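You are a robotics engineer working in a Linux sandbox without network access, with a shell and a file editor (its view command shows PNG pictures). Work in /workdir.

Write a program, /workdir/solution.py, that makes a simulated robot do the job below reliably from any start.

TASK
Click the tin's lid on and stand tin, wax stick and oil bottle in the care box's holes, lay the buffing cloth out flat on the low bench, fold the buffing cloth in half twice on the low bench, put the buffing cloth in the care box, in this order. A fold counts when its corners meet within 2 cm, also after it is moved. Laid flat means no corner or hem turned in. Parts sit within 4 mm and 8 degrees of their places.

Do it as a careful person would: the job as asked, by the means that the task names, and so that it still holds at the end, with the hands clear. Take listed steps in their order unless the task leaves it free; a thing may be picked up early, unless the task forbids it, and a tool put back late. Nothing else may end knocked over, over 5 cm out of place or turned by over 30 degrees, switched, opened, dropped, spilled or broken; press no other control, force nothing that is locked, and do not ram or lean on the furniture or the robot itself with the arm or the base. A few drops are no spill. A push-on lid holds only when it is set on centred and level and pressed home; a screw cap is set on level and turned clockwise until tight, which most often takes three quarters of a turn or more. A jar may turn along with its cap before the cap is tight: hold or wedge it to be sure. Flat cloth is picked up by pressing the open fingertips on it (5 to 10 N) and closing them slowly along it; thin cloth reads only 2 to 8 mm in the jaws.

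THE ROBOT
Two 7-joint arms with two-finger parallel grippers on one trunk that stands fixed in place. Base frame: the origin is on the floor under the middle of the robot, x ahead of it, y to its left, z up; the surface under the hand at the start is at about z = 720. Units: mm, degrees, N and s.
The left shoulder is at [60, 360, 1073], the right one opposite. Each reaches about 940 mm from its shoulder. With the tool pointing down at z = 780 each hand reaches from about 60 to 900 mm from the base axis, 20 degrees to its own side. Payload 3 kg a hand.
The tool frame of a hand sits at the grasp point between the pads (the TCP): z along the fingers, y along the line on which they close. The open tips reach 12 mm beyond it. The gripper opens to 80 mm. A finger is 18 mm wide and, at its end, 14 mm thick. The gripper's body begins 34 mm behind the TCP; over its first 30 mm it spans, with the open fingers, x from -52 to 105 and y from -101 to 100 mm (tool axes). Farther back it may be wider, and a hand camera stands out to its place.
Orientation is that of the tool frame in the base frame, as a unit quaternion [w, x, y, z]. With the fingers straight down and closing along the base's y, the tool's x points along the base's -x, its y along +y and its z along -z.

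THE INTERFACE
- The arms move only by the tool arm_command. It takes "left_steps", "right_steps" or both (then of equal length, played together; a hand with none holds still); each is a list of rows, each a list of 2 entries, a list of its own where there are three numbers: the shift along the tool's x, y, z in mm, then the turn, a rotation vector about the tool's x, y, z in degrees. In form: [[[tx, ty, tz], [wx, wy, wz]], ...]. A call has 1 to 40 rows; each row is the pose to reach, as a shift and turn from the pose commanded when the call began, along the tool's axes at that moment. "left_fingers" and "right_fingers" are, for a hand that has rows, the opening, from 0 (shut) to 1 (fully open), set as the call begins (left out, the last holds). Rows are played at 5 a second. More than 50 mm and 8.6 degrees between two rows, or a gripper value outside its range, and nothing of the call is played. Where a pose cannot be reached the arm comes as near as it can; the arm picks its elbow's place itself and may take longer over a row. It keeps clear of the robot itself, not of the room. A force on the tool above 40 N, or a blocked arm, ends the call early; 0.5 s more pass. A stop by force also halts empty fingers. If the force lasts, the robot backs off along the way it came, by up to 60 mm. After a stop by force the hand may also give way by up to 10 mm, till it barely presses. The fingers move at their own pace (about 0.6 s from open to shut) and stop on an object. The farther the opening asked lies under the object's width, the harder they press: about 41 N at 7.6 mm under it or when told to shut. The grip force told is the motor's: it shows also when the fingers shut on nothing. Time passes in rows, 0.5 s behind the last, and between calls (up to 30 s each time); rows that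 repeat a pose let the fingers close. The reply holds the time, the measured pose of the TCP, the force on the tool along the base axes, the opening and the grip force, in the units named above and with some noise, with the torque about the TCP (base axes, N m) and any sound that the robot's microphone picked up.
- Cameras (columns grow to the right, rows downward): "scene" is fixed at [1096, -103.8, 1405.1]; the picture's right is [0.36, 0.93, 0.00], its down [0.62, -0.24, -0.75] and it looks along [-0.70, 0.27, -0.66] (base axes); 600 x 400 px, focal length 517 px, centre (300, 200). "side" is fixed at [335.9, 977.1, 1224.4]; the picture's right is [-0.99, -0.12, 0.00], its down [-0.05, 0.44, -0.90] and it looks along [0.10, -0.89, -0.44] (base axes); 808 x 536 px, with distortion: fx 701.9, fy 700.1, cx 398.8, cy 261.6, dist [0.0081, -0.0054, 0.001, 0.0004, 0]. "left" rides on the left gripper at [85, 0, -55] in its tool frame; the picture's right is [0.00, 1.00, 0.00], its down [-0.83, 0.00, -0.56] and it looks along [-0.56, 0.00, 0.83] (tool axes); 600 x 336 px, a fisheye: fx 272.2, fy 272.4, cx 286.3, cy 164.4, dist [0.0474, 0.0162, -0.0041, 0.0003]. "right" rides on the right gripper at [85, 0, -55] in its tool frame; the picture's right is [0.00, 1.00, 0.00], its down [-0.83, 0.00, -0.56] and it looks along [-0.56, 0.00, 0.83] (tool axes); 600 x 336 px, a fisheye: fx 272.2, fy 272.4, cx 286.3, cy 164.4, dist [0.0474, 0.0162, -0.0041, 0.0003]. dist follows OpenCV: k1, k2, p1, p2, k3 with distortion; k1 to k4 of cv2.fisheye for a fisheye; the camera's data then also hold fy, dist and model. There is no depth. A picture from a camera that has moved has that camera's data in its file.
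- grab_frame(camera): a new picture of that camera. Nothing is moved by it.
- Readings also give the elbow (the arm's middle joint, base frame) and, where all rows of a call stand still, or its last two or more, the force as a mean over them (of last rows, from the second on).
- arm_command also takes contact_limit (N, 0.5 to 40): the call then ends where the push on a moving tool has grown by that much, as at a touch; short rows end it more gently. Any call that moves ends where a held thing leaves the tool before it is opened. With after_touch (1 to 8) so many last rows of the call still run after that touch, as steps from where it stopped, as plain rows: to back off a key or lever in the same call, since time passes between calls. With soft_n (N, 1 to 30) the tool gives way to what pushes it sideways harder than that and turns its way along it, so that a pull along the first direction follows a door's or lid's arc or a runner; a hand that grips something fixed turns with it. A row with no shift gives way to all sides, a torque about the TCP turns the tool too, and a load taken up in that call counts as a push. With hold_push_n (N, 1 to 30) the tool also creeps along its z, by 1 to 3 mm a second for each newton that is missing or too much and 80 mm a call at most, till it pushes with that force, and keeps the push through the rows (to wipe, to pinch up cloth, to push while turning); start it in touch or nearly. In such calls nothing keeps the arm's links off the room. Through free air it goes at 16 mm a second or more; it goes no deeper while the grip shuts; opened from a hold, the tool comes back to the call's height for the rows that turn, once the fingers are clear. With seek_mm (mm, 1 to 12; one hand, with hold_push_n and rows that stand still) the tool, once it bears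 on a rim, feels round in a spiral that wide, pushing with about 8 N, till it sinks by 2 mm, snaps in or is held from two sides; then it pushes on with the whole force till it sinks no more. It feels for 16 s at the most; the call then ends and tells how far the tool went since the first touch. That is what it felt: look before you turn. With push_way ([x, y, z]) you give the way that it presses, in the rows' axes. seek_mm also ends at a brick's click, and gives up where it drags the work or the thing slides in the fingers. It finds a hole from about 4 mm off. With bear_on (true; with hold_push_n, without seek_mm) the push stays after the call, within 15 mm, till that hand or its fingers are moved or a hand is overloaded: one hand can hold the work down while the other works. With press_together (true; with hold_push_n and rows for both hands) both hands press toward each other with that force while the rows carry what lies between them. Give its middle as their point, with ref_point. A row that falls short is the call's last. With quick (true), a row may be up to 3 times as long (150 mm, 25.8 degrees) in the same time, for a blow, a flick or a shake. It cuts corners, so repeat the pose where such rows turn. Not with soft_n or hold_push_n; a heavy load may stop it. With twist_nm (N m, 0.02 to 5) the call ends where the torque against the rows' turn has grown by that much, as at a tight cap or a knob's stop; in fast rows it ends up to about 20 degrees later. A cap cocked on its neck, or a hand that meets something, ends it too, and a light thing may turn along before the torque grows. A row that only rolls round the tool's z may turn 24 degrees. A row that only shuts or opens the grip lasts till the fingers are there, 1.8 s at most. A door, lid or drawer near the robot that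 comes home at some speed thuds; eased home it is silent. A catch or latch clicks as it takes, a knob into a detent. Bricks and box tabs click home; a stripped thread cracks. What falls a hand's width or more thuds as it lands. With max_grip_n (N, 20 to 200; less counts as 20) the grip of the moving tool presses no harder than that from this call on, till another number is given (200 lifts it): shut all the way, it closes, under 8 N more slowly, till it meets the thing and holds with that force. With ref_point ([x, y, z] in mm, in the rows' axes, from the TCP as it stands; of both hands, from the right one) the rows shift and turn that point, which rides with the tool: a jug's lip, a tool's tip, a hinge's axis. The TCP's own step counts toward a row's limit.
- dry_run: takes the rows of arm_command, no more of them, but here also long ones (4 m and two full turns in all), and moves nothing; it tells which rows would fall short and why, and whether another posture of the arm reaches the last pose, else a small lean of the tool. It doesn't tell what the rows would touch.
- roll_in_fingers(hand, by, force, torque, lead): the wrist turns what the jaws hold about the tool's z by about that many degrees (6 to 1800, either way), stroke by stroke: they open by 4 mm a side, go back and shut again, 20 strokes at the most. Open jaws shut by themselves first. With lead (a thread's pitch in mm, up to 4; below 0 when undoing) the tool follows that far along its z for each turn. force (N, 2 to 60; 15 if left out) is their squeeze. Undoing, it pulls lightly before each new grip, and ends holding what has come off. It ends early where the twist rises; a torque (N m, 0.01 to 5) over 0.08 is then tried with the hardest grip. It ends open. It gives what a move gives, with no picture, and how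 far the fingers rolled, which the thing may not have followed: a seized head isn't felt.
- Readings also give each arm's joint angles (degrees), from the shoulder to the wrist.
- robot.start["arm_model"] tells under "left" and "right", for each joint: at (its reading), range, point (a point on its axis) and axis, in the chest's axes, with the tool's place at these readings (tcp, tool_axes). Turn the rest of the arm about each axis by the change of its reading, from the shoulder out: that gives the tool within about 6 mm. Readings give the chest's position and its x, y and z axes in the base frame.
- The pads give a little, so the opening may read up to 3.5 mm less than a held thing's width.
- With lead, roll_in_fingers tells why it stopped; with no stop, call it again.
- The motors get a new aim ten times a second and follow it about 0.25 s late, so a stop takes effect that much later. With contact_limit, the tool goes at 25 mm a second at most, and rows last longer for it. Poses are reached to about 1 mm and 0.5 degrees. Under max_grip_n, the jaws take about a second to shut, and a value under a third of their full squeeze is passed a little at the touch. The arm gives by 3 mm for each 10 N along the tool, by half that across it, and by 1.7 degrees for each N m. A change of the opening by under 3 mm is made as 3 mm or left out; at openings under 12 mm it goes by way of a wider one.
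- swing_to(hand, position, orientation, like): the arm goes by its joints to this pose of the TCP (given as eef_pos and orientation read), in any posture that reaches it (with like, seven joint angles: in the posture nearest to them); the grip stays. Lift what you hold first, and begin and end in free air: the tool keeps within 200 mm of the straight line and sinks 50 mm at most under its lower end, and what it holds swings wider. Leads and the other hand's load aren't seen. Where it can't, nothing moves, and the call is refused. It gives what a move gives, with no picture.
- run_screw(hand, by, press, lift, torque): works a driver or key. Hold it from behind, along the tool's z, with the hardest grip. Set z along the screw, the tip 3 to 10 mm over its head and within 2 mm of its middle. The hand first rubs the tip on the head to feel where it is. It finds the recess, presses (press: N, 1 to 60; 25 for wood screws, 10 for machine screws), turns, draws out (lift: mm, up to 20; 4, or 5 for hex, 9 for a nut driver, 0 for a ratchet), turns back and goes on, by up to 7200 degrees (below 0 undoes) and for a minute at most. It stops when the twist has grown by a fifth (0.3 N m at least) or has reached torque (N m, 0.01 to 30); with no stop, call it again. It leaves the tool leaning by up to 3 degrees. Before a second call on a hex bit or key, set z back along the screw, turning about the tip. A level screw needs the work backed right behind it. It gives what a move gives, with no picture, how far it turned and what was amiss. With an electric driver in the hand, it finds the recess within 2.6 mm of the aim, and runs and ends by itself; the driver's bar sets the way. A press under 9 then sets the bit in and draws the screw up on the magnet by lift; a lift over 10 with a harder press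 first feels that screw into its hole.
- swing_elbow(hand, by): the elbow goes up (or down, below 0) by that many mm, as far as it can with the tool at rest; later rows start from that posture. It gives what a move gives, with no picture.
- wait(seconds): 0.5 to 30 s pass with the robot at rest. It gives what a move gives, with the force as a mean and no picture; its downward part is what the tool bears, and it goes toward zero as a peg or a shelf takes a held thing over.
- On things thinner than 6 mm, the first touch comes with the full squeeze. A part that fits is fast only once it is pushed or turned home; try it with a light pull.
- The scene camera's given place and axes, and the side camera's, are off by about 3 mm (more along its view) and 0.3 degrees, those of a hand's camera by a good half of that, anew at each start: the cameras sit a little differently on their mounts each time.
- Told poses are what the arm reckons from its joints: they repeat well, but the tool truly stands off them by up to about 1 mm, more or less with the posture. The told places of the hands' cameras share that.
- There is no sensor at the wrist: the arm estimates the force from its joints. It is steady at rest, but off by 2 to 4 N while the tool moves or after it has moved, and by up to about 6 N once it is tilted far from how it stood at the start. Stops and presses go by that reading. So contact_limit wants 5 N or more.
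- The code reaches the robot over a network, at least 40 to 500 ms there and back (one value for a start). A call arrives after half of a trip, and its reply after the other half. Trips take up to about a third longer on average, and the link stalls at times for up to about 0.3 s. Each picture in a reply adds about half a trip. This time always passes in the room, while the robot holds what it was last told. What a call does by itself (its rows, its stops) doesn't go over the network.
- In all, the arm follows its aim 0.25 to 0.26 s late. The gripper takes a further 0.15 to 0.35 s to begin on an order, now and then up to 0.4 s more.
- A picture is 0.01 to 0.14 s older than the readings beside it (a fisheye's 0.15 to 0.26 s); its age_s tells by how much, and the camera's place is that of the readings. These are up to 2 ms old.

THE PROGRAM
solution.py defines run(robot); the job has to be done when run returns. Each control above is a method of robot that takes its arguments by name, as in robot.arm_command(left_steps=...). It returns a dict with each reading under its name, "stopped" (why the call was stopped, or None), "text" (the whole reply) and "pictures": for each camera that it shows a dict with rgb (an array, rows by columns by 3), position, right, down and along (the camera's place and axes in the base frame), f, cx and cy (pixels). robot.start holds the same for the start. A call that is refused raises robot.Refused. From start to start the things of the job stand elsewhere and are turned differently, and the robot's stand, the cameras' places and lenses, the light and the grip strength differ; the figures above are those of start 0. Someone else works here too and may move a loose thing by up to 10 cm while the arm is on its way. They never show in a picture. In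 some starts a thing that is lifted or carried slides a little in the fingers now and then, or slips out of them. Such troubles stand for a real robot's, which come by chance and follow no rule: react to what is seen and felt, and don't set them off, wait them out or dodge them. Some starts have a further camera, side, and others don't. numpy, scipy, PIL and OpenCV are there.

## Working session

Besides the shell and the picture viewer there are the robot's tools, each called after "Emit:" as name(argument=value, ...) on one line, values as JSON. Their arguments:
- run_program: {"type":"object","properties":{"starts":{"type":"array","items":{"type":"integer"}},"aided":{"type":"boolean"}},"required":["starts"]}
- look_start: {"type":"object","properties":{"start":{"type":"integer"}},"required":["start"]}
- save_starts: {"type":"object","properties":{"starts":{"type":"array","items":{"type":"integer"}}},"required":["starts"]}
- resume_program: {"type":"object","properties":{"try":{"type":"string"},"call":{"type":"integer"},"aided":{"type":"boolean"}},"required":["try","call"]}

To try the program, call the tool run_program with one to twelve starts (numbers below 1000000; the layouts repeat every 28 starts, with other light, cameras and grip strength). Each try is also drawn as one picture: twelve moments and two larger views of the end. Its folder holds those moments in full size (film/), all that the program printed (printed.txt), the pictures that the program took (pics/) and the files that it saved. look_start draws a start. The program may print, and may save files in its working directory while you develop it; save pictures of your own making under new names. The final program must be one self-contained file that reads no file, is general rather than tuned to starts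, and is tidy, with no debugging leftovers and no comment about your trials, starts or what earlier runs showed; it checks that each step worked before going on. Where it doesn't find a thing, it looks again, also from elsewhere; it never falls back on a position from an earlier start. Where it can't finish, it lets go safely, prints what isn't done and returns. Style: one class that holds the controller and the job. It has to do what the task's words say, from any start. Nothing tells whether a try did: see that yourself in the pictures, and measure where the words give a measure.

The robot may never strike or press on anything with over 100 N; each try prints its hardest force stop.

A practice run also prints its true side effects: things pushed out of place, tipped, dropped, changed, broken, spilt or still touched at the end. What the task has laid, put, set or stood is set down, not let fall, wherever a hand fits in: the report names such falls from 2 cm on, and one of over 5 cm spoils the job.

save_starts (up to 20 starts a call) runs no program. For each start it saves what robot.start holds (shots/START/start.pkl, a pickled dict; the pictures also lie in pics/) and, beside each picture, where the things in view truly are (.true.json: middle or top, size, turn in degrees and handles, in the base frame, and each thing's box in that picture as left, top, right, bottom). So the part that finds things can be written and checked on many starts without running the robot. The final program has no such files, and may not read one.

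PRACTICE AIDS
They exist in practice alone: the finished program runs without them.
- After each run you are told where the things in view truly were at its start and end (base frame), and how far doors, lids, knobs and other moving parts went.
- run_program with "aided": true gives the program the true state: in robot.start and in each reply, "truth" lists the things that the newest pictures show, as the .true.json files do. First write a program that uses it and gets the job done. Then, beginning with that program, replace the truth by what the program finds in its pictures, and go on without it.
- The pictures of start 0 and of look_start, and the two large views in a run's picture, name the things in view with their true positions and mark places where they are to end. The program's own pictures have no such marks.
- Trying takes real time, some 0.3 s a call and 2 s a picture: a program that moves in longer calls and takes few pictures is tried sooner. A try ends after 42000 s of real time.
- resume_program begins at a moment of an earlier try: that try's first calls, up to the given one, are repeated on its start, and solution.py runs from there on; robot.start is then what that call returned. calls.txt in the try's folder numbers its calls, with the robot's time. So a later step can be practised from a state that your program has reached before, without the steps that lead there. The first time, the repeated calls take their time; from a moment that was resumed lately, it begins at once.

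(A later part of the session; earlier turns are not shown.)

View /workdir/dev/m.png

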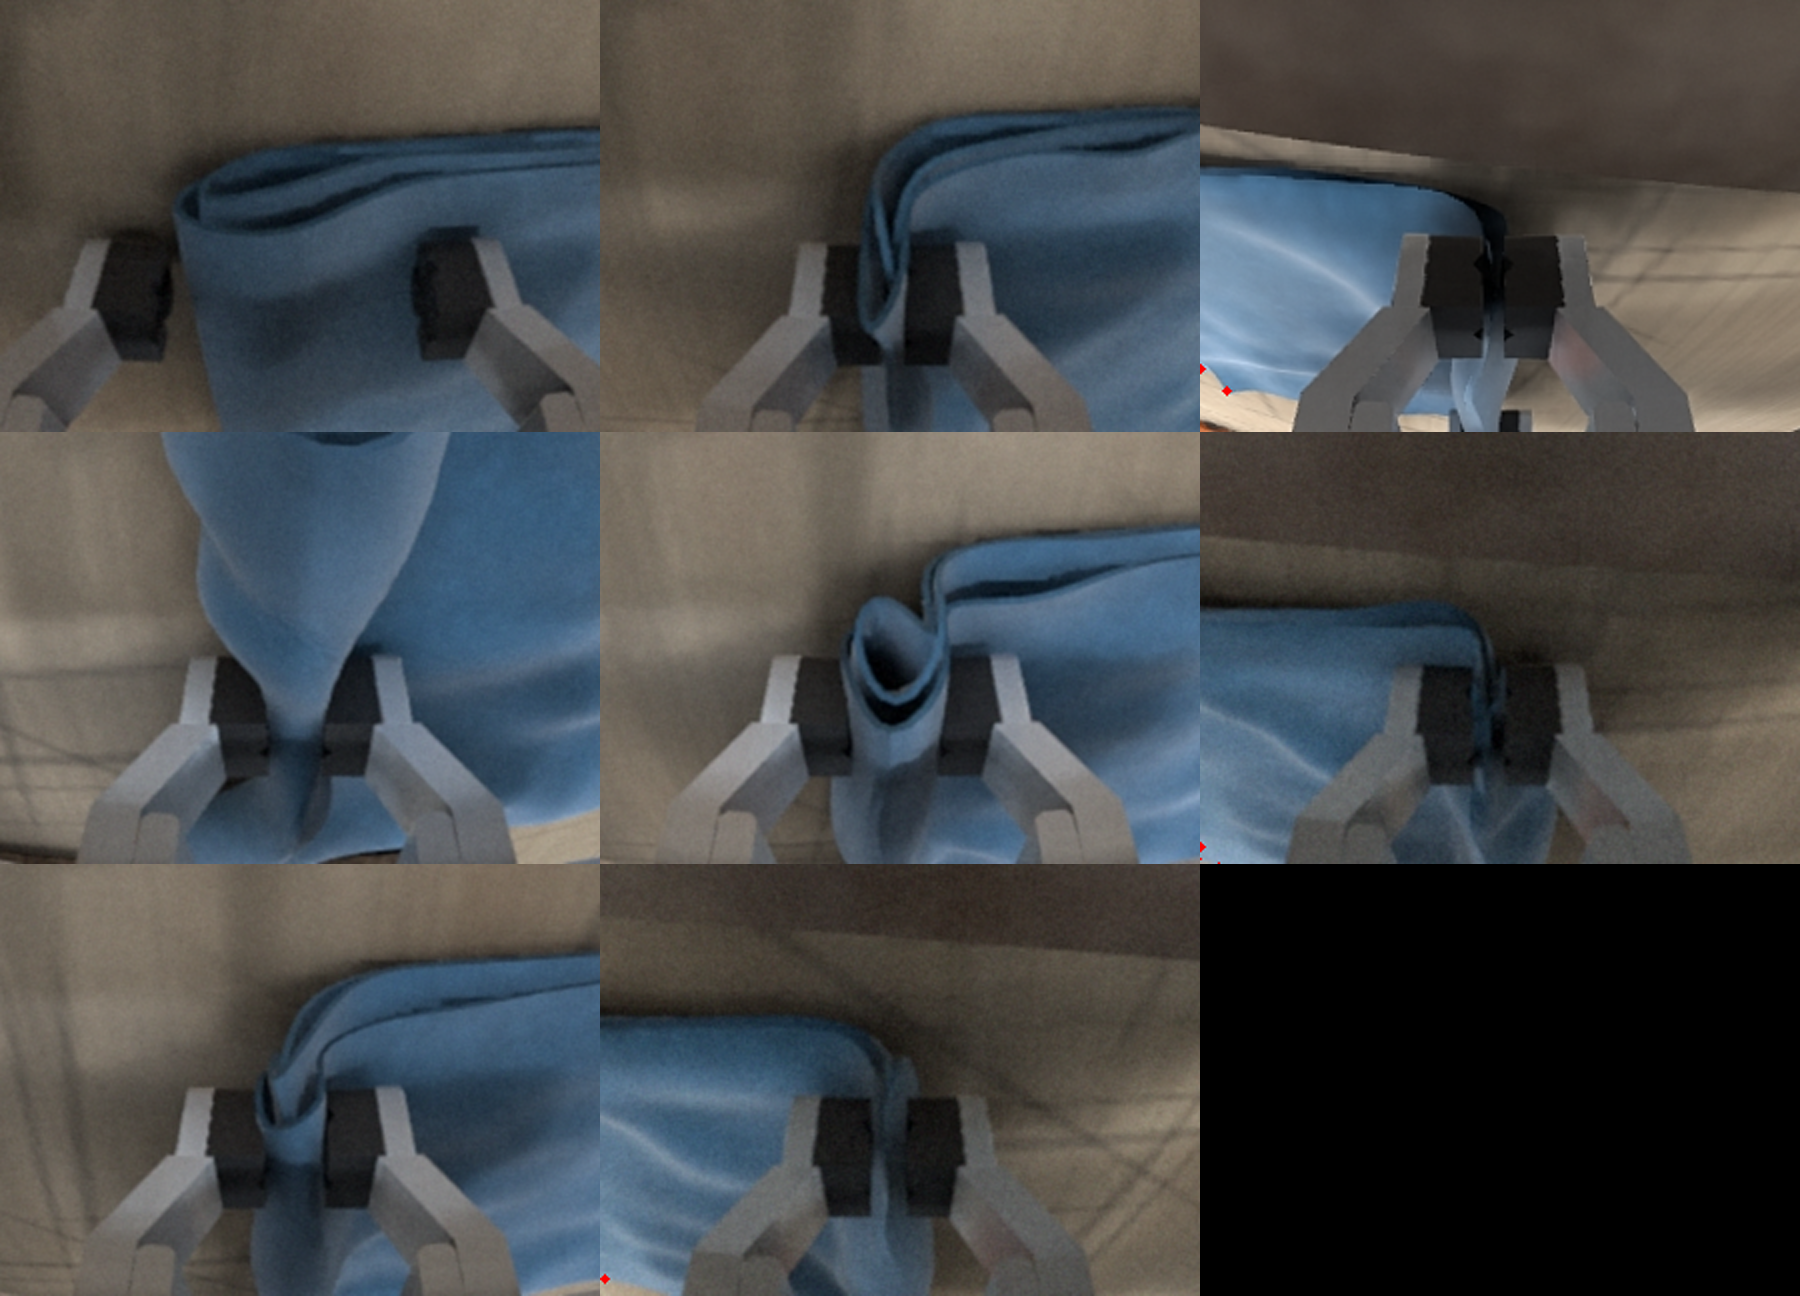

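```bash
cd /workdir && ls && ls src dev && wc -l src/*.py
```

```text
__pycache__
dev
pics
runs
shots
solution.py
src
src_bak_014
src_bak_015
src_bak_020
src_bak_021
src_bak_022
src_bak_039
src_bak_054
start0
dev:
apex.py
base0.py
base1.py
boxtrack.py
build.sh
c1.py
c2.py
c3.py
c4.py
c5.py
c6.py
c7.py
calib.py
calib2.py
cam.py
ck.py
crop.py
cur.py
cz.py
d_see_old.py
e1.py
e2.py
e3.py
e4.py
e5.py
e6.py
e7.py
e8.py
e9.py
errs.py
f1.txt
f1bad.py
f1stat.py
f2.txt
f3.py
fake.py
fake2.py
fake3.py
firstout.py
gather.py
grips.py
hang.py
k2.py
k3.py
k4.py
kin.py
known.py
lg.sh
lib.py
m.png
m1.png
main.py
mont.py
names.py
ov.py
pin.py
plan.py
presses.py
r1.py
rawm.py
scene_0.png
scene_1.png
scene_2.png
seq.py
sheets.py
show.py
sol021.py
spot_old.txt
src_009
src_069
src_072
src_077
stack.py
state.py
story.sh
summ.py
t1.py
t2.py
t3.py
t4.py
t_conf.py
t_f2.py
t_load.py
t_pack.py
t_reach.py
t_spot.py
t_stack.py
t_wax.py
tangle.py
tipgeo.py
tmp
tmp2
touch.py
train.py
unc.py
v1.py
v2.py
v3.py
v4.py
v5.py
w1.py
w2.py
x1.py
x1_old.py
xb.sh
xr.sh
xv.py

src:
a_head.py
b_colours.py
c_geom.py
c_geom2.py
d_see.py
e_sheet.py
f_ctl.py
g_rigid.py
h_cloth.py
i_job.py
z_dev.py
   66 src/a_head.py
    4 src/b_colours.py
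   56 src/c_geom.py
   54 src/c_geom2.py
  249 src/d_see.py
  119 src/e_sheet.py
  180 src/f_ctl.py
  347 src/g_rigid.py
  623 src/h_cloth.py
   52 src/i_job.py
   55 src/z_dev.py
 1805 total
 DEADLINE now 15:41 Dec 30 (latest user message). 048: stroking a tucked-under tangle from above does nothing
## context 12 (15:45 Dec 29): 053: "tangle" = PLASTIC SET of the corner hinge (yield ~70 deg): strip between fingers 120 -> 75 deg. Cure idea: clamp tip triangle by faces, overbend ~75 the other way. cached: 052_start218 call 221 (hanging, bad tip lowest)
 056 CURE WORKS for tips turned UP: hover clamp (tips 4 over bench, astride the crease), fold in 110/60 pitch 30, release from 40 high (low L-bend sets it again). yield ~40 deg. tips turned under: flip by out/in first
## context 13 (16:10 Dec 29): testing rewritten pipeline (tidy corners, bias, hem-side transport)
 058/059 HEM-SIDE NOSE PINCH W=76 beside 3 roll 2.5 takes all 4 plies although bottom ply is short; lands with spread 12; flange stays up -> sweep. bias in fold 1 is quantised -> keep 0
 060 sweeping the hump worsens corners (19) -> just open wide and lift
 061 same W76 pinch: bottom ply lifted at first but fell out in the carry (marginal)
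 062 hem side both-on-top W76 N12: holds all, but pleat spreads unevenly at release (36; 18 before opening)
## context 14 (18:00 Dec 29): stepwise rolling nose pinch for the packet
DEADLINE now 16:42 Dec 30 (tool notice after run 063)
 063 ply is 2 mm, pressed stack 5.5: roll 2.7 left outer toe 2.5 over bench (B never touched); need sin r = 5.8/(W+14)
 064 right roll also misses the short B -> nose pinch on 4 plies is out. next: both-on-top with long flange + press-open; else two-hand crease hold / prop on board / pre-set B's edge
```

```bash
cd /workdir && cat src/a_head.py src/b_colours.py src/c_geom.py src/c_geom2.py src/f_ctl.py
```

```text
"""Packs a wood care box: lid on the tin; tin, wax stick and oil bottle into their holes;
the buffing cloth laid flat, folded twice and put in. Units: mm, degrees, N; base frame."""
from functools import lru_cache
from types import SimpleNamespace

import cv2
import numpy as np
from scipy.optimize import minimize
from scipy.spatial.transform import Rotation

UP = np.array([0.0, 0.0, 1.0])
SHOULDER = {'left': np.array([60.0, 360.0]), 'right': np.array([60.0, -360.0])}
PARKING = {'left': np.array([500.0, 360.0, 1100.0]), 'right': np.array([400.0, -600.0, 1100.0])}
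CAMERA_AT = np.array([85.0, 0.0, -55.0])
CAMERA_ALONG = np.array([-0.5616, 0.0, 0.8275])

# Heights of the bench, the board and the parts of the box.
BENCH, BOARD, FLOOR, INSERT, RIM = 720.0, 737.0, 743.0, 761.0, 777.0

# Holes in the box's own frame: x, y and half the width.
HOLES = {'tin': (-65.5, 116.0, 27.8), 'stick': (9.8, 116.0, 11.3), 'bottle': (72.0, 116.0, 19.4)}

# Outlines from the middle of the foot to the middle of the top: radius, height and colour up to there.
PROFILES = {
    'lid': [(27.5, 0, 'green'), (27.5, 11, 'green'), (0, 12, 'green')],
    'bottle': [(18, 0, 'glass'), (18, 18, 'glass'), (18, 53, 'grey'), (18, 65, 'glass'), (15, 72, 'glass'),
               (9.5, 77, 'glass'), (9.5, 92, 'cap'), (0, 92, 'cap')],
    'open tin': [(26, 0, 'mirror'), (26, 3, 'grey'), (26, 22, 'green'), (26, 34, 'grey'), (24, 34, 'grey'),
                 (0, 34, 'polish')],
    'tin': [(26, 0, 'mirror'), (26, 3, 'grey'), (26, 22, 'green'), (26, 26, 'grey'), (27.5, 26, 'green'),
            (27.5, 37, 'green'), (0, 38, 'green')],
    'stick': [(10, 0, 'wax'), (10, 23, 'wax'), (10, 50, 'grey'), (10, 57, 'wax'), (7.5, 62, 'wax'), (0, 62, 'wax')],
}
TELLTALES = {'lid': ('green',), 'bottle': ('glass',), 'open tin': ('polish', 'green'), 'tin': ('green',),
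             'stick': ('wax',)}

# How high over a thing's foot the grasp point goes.
GRIP_HEIGHT = {'lid': 15, 'bottle': 65, 'open tin': 26, 'tin': 41, 'stick': 54}

# Side of the square cloth, how far inside a hem the middle of a pinching finger goes, and how much a pinch gathers.
CLOTH, INSET, PLEAT = 350.0, 14.0, 40.0

# A corner of the cloth is sharp if it ends no farther than this from where its hems meet.
SHARP = 5.5

# The edge of a ply is a step in the logarithm of the brightness of at least so much.
EDGE = 0.055

# The way down for the cloth that hangs doubled: height over its end, and distance to it.
DOUBLED = [(162, 300), (138, 200), (113, 122), (85, 66), (57, 30), (28, 8), (0, 0)]

# The way of one end of the halved cloth down onto the other: height, distance to go, and the hands' roll.
OVER = [(160, 182, -9), (152, 145, -4), (72, 62, 0)]

# How far apart the hands hold the spine of the twice folded cloth, and its way into the box: x and z there, and roll.
SPAN = 140.0
DRAW = [(138, 1010, 25), (138, 882, 25), (100, 862, 22), (50, 834, 14), (10, 803, 8), (-28, 778, 3), (-47, 760, 0), (-53, 751, 0)]

# What the jaws read at the least on an end of two plies, and on a spine of four.
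TWO_PLIES, FOUR_PLIES = 2.05, 3.1

# The way down for the open cloth, level at first so that its hem trails from the first touch.
SWEEP = [(291, 290), (250, 190), (200, 115), (150, 62), (100, 28), (50, 8), (0, 0)]

# After so many seconds the cloth is not begun anew.
PATIENCE = 4200

# Hue, its tolerance and the least saturation, all measured from the colour of the bench.
COLOURS = {'polish': (-76, 11, 0.3), 'wax': (-58, 11, 0.23), 'glass': (-44, 13, 0.18), 'green': (190, 38, 0.15),
           'cap': (124, 30, 0.13), 'cloth': (143, 16, 0.33)}


def unit(v):
    return np.asarray(v, float) / np.linalg.norm(v)


def turn(axis, degrees):
    return Rotation.from_rotvec(unit(axis) * degrees, degrees=True).as_matrix()


def heading(degrees):
    return np.array([np.cos(np.radians(degrees)), np.sin(np.radians(degrees)), 0.0])


def azimuth(v):
    return np.degrees(np.arctan2(v[1], v[0]))


def wrap(degrees, period=360):
    return (degrees + period / 2) % period - period / 2


def angle_between(a, b):
    return np.degrees(Rotation.from_matrix(a.T @ b).magnitude())


def at(xy, z):
    return np.array([xy[0], xy[1], z], float)


def tool(camera_side, lean=0.0, toward=None):
    """Fingers down with the camera toward an azimuth; the tips then lean toward another (default: the same)."""
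    down = np.column_stack([heading(camera_side), heading(camera_side - 90), -UP])
    return turn(heading((camera_side if toward is None else toward) - 90), lean) @ down


def project(picture, points):
    """Pixels (column, row) of points in a hand camera's fisheye picture."""
    axes = np.array([picture['right'], picture['down'], picture['along']], np.float32)
    c = (points - picture['position']).astype(np.float32) @ axes.T
    r = np.hypot(c[..., 0], c[..., 1]) + 1e-6
    t = np.arctan2(r, c[..., 2])
    k1, k2, k3, k4 = (float(k) for k in picture['dist'])
    t2 = t * t
    s = t * (1 + t2 * (k1 + t2 * (k2 + t2 * (k3 + t2 * k4)))) / r
    return np.stack([picture['cx'] + picture['f'] * c[..., 0] * s, picture['cy'] + picture['fy'] * c[..., 1] * s], -1)


def sample(image, pixels):
    return cv2.remap(image, pixels.astype(np.float32), None, cv2.INTER_LINEAR)


def grid(low, high, z, step):
    """Points of a level plane; rows run along x and columns along y."""
    x, y = np.meshgrid(np.arange(low[0], high[0], step), np.arange(low[1], high[1], step), indexing='ij')
    return np.stack([x, y, np.full(x.shape, float(z))], -1)


def twist(hand, position, axes):
    """Splits a tool's turn into its lean (a rotation vector) and its camera's azimuth, unwound as the wrist needs."""
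    normal = np.cross(-UP, axes[:, 2])
    lean = normal / max(np.linalg.norm(normal), 1e-9) * np.degrees(np.arccos(np.clip(-axes[2, 2], -1, 1)))
    side = azimuth(Rotation.from_rotvec(-lean, degrees=True).apply(axes[:, 0]))
    middle = wrist_middle(hand, position)
    return lean, middle + wrap(side - middle)


def wrist_middle(hand, position):
    """The camera's azimuth with the last joint in the middle of its range."""
    return azimuth(position[:2] - SHOULDER[hand]) + (135 if hand == 'left' else 225)


def extension(hand, pose):
    """How far the wrist stands from the shoulder; the arm works well from about 230 to 710 mm."""
    back = pose[0] - 207 * pose[1][:, 2] - at(SHOULDER[hand], 1073)
    along = back @ pose[1][:, 2]
    return np.hypot(along, np.linalg.norm(back - along * pose[1][:, 2]) - 88)


def at_ease(hand, pose):
    return 230 < extension(hand, pose) < 712 and abs(twist(hand, *pose)[1] - wrist_middle(hand, pose[0])) < 150


def rows_needed(hand, start, end, step, pace):
    (lean0, side0), (lean1, side1) = twist(hand, *start), twist(hand, *end)
    degrees = np.linalg.norm(lean1 - lean0) + abs(side1 - side0)
    return max(1, int(np.ceil(max(np.linalg.norm(end[0] - start[0]) / step, degrees / pace))))


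def between(hand, start, end, count):
    (lean0, side0), (lean1, side1) = twist(hand, *start), twist(hand, *end)
    return [(start[0] + t * (end[0] - start[0]),
             Rotation.from_rotvec(lean0 + t * (lean1 - lean0), degrees=True).as_matrix()
             @ tool(side0 + t * (side1 - side0))) for t in np.arange(1, count + 1) / count]


def raised(pose, by):
    return pose[0] + by * UP, pose[1]


def hand_gap(pose, opening, points):
    """The least distance between some points and the hand, which is taken as a few boxes."""
    half = opening / 2
    boxes = np.array([[(-23, 0, -100), (23, 101, -34)], [(-52, 0, -84), (-22, 17, -44)],
                      [(72, 0, -85), (112, 22, -47)], [(-55, 0, -280), (55, 55, -100)],
                      [(-9, half, -12), (9, half + 14, 12)], [(-11, half, -34), (11, half + 27, -12)]])
    local = (points - pose[0]) @ pose[1]
    local[:, 1] = abs(local[:, 1])
    beyond = np.maximum(np.maximum(boxes[:, :1] - local, local - boxes[:, 1:]), 0)
    return np.linalg.norm(beyond, axis=2).min()


class CareBoxJob:
    """The controller of both arms, and the job."""

    def __init__(self, robot):
        self.robot = robot
        self.reading = robot.start
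        self.aim = {hand: self.pose(hand) for hand in SHOULDER}
        self.white = {hand: bench_tint(robot.start['pictures'][hand]) for hand in SHOULDER}
        self.camera_error = {hand: np.zeros(2) for hand in SHOULDER}
        self.box = None
        self.bench = None
        self.things = {}
        self.load = None
        self.sounds = ''
        self.lid_on = False

    # ---------------------------------------------------------------- arms and cameras

    @staticmethod
    def attempt(step, /, *arguments, **options):
        """Does a step if it can; tells whether it could."""
        try:
            step(*arguments, **options)
        except RuntimeError as error:
            log('ERROR (attempt)', step.__name__, error)  #D
            return False
        return True

    def pose(self, hand):
        w, x, y, z = self.reading[hand + '_orientation']
        return np.array(self.reading[hand + '_eef_pos'], float), Rotation.from_quat([x, y, z, w]).as_matrix()

    def opening(self, hand):
        return self.reading[hand + '_opening']

    def rows(self, hand, path):
        position, axes = self.aim[hand]
        return [[((p - position) @ axes).tolist(), Rotation.from_matrix(axes.T @ a).as_rotvec(degrees=True).tolist()]
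                for p, a in path]

    def play(self, paths, fingers=None, **options):
        """Plays a list of poses for each hand; tells whether a touch ended it. Any other stop is an error."""
        feeling = 'contact_limit' in options or 'hold_push_n' in options
        for first in range(0, len(next(iter(paths.values()))), 40):
            call = {hand + '_steps': self.rows(hand, path[first:first + 40]) for hand, path in paths.items()}
            call.update({hand + '_fingers': width / 80 for hand, width in (fingers or {}).items()})
            self.reading = self.robot.arm_command(**call, **options)
            self.sounds += str(self.reading.get('heard') or '')
            stopped, short = self.reading['stopped'], any('out of reach' in key for key in self.reading)
            dev_call(self, paths, first, options)  #D
            for hand, path in paths.items():
                (position, axes), (goal, goal_axes) = self.pose(hand), path[first:first + 40][-1]
                if stopped or feeling or np.linalg.norm(position - goal) > 2:
                    self.aim[hand] = position, axes
                else:
                    self.aim[hand] = goal, goal_axes
            if stopped and 'left the tool' in stopped:
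                self.load = None
            elif stopped and feeling:
                return True
            if stopped or short:
                raise RuntimeError(stopped or 'an arm fell short')
        return False

    def move(self, *legs, step=45, pace=8, rest=0, fingers=None, **options):
        """Goes straight through the legs, each of which gives a pose for one hand or both."""
        paths = {hand: [self.aim[hand]] for leg in legs for hand in leg}
        for leg in legs:
            ends = {hand: leg.get(hand, path[-1]) for hand, path in paths.items()}
            count = max(rows_needed(hand, paths[hand][-1], end, step, pace) for hand, end in ends.items())
            for hand, end in ends.items():
                paths[hand] += between(hand, paths[hand][-1], end, count)
        return self.play({hand: path[1:] + path[-1:] * rest for hand, path in paths.items()}, fingers, **options)

    def stay(self, hands, rows, width=None, **options):
        fingers = None if width is None else {hand: width for hand in hands}
        return self.play({hand: [self.aim[hand]] * rows for hand in hands}, fingers, **options)

    def settle(self, hand, pose, **options):
        """Moves to a pose in free air and takes out what the arm misses it by."""
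        self.move({hand: pose}, rest=2, **options)
        if np.linalg.norm(self.pose(hand)[0] - pose[0]) > 0.4:
            self.aim[hand] = self.pose(hand)
            self.move({hand: pose}, rest=1)

    def swing(self, hand, pose):
        """Goes through free air to a pose, and arrives with the elbow up."""
        reach = azimuth(pose[0][:2] - SHOULDER[hand])
        roll = twist(hand, *pose)[1] - 180 - reach
        sign = 1 if hand == 'right' else -1
        x, y, z, w = Rotation.from_matrix(pose[1]).as_quat().tolist()
        try:
            self.reading = self.robot.swing_to(hand=hand, position=pose[0].tolist(), orientation=[w, x, y, z],
                                               like=[float(sign * reach), 20, 0, 110, 0, 60, float(-sign * roll)])
        except self.robot.Refused as refusal:
            raise RuntimeError(str(refusal)) from refusal
        dev_call(self, {hand: [pose]}, 0, {'swing': 1})  #D
        self.aim[hand] = self.pose(hand)
        if self.reading['stopped']:
            raise RuntimeError(self.reading['stopped'])

    def can_follow(self, hand, poses):
        if not all(at_ease(hand, pose) for pose in poses):
            return False
        path = [self.aim[hand]]
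        for pose in poses:
            path += between(hand, path[-1], pose, min(rows_needed(hand, path[-1], pose, 200, 40), 39 // len(poses)))
        reply = self.robot.dry_run(**{hand + '_steps': self.rows(hand, path[1:])})
        dev_dry(self, hand, poses, reply)  #D
        return not any('fall short' in key for key in reply)

    def picture(self, hand):
        reply = self.robot.grab_frame(camera=hand)
        picture = dict(reply['pictures'][hand])
        across, down = self.camera_error[hand]
        picture['position'] = picture['position'] + across * picture['right'] + down * picture['down']
        dev_picture(self, hand, picture, reply)  #D
        load = self.load if self.load and self.load.hand == hand else None
        return prepare(picture, self.white[hand], self.pose(hand), self.opening(hand), load)

    @staticmethod
    def viewpoint(target, distance, side=180, slant=0):
        """The pose from which a hand's camera looks at a point from above, or by a slant from its own side."""
        axes = tool(side, 34 - slant)
        return target - axes @ (distance * CAMERA_ALONG + CAMERA_AT), axes

    def look(self, hand, pose):
        """A picture from a pose, or from as near to it as the arm comes."""
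        try:
            self.move({hand: pose}, rest=2, fingers=None if self.load else {hand: 80})
        except RuntimeError:
            if self.reading['stopped']:
                raise
        return self.picture(hand)

    def overlook(self, target, distance, side=90, hand='left'):
        """A picture of a point from as nearly above as the arm allows."""
        poses = [self.viewpoint(target, distance, side, slant) for slant in range(0, 60, 5)]
        picture = self.look(hand, next((pose for pose in poses if extension(hand, pose) < 680), poses[-1]))
        if abs(self.reading[hand + '_joint angles'][2]) < 45 or self.aim[hand][0][2] < 940 or self.load:
            self.raise_elbows([hand])
        else:
            self.attempt(self.swing, hand, self.aim[hand])
        return picture

    def rise(self, hand, z):
        position, axes = self.aim[hand]
        if position[2] < z - 1:
            away = position[:2] - SHOULDER[hand]
            clear = SHOULDER[hand] + unit(away) * np.clip(np.linalg.norm(away), 400, 720)
            self.move({hand: (at(position, min(z, max(position[2], 830))), axes)}, {hand: (at(clear, z), axes)})

    def park(self, hand):
        if np.linalg.norm(self.aim[hand][0] - PARKING[hand]) > 10:
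            if not self.attempt(self.rise, hand, 950) and self.aim[hand][0][2] < 880:
                self.attempt(self.move, {hand: raised(self.aim[hand], 890 - self.aim[hand][0][2])})
            self.swing(hand, (PARKING[hand], tool(180)))

    def unwind(self, hand):
        """Brings an arm whose elbow has wandered back into a plain posture."""
        joints = self.reading[hand + '_joint angles']
        if max(abs(joints[2]), abs(joints[4])) > 25:
            self.rise(hand, 950)
            position, axes = self.aim[hand]
            away = SHOULDER[hand] + 540 * unit(position[:2] - SHOULDER[hand])
            self.swing(hand, (at(away, 1000), tool(150 if hand == 'left' else 260)))

    def raise_elbows(self, hands=tuple(SHOULDER)):
        """Lifts an elbow that has wandered sideways, with the tool at rest."""
        for hand in hands:
            joints = self.reading[hand + '_joint angles']
            if abs(joints[1]) > 12 and abs(joints[2]) > 30:
                try:
                    self.reading = self.robot.swing_elbow(hand=hand, by=200)
                except self.robot.Refused:
                    continue
                dev_call(self, {hand: [self.aim[hand]]}, 0, {'elbow': 1})  #D
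                self.aim[hand] = self.pose(hand)
```

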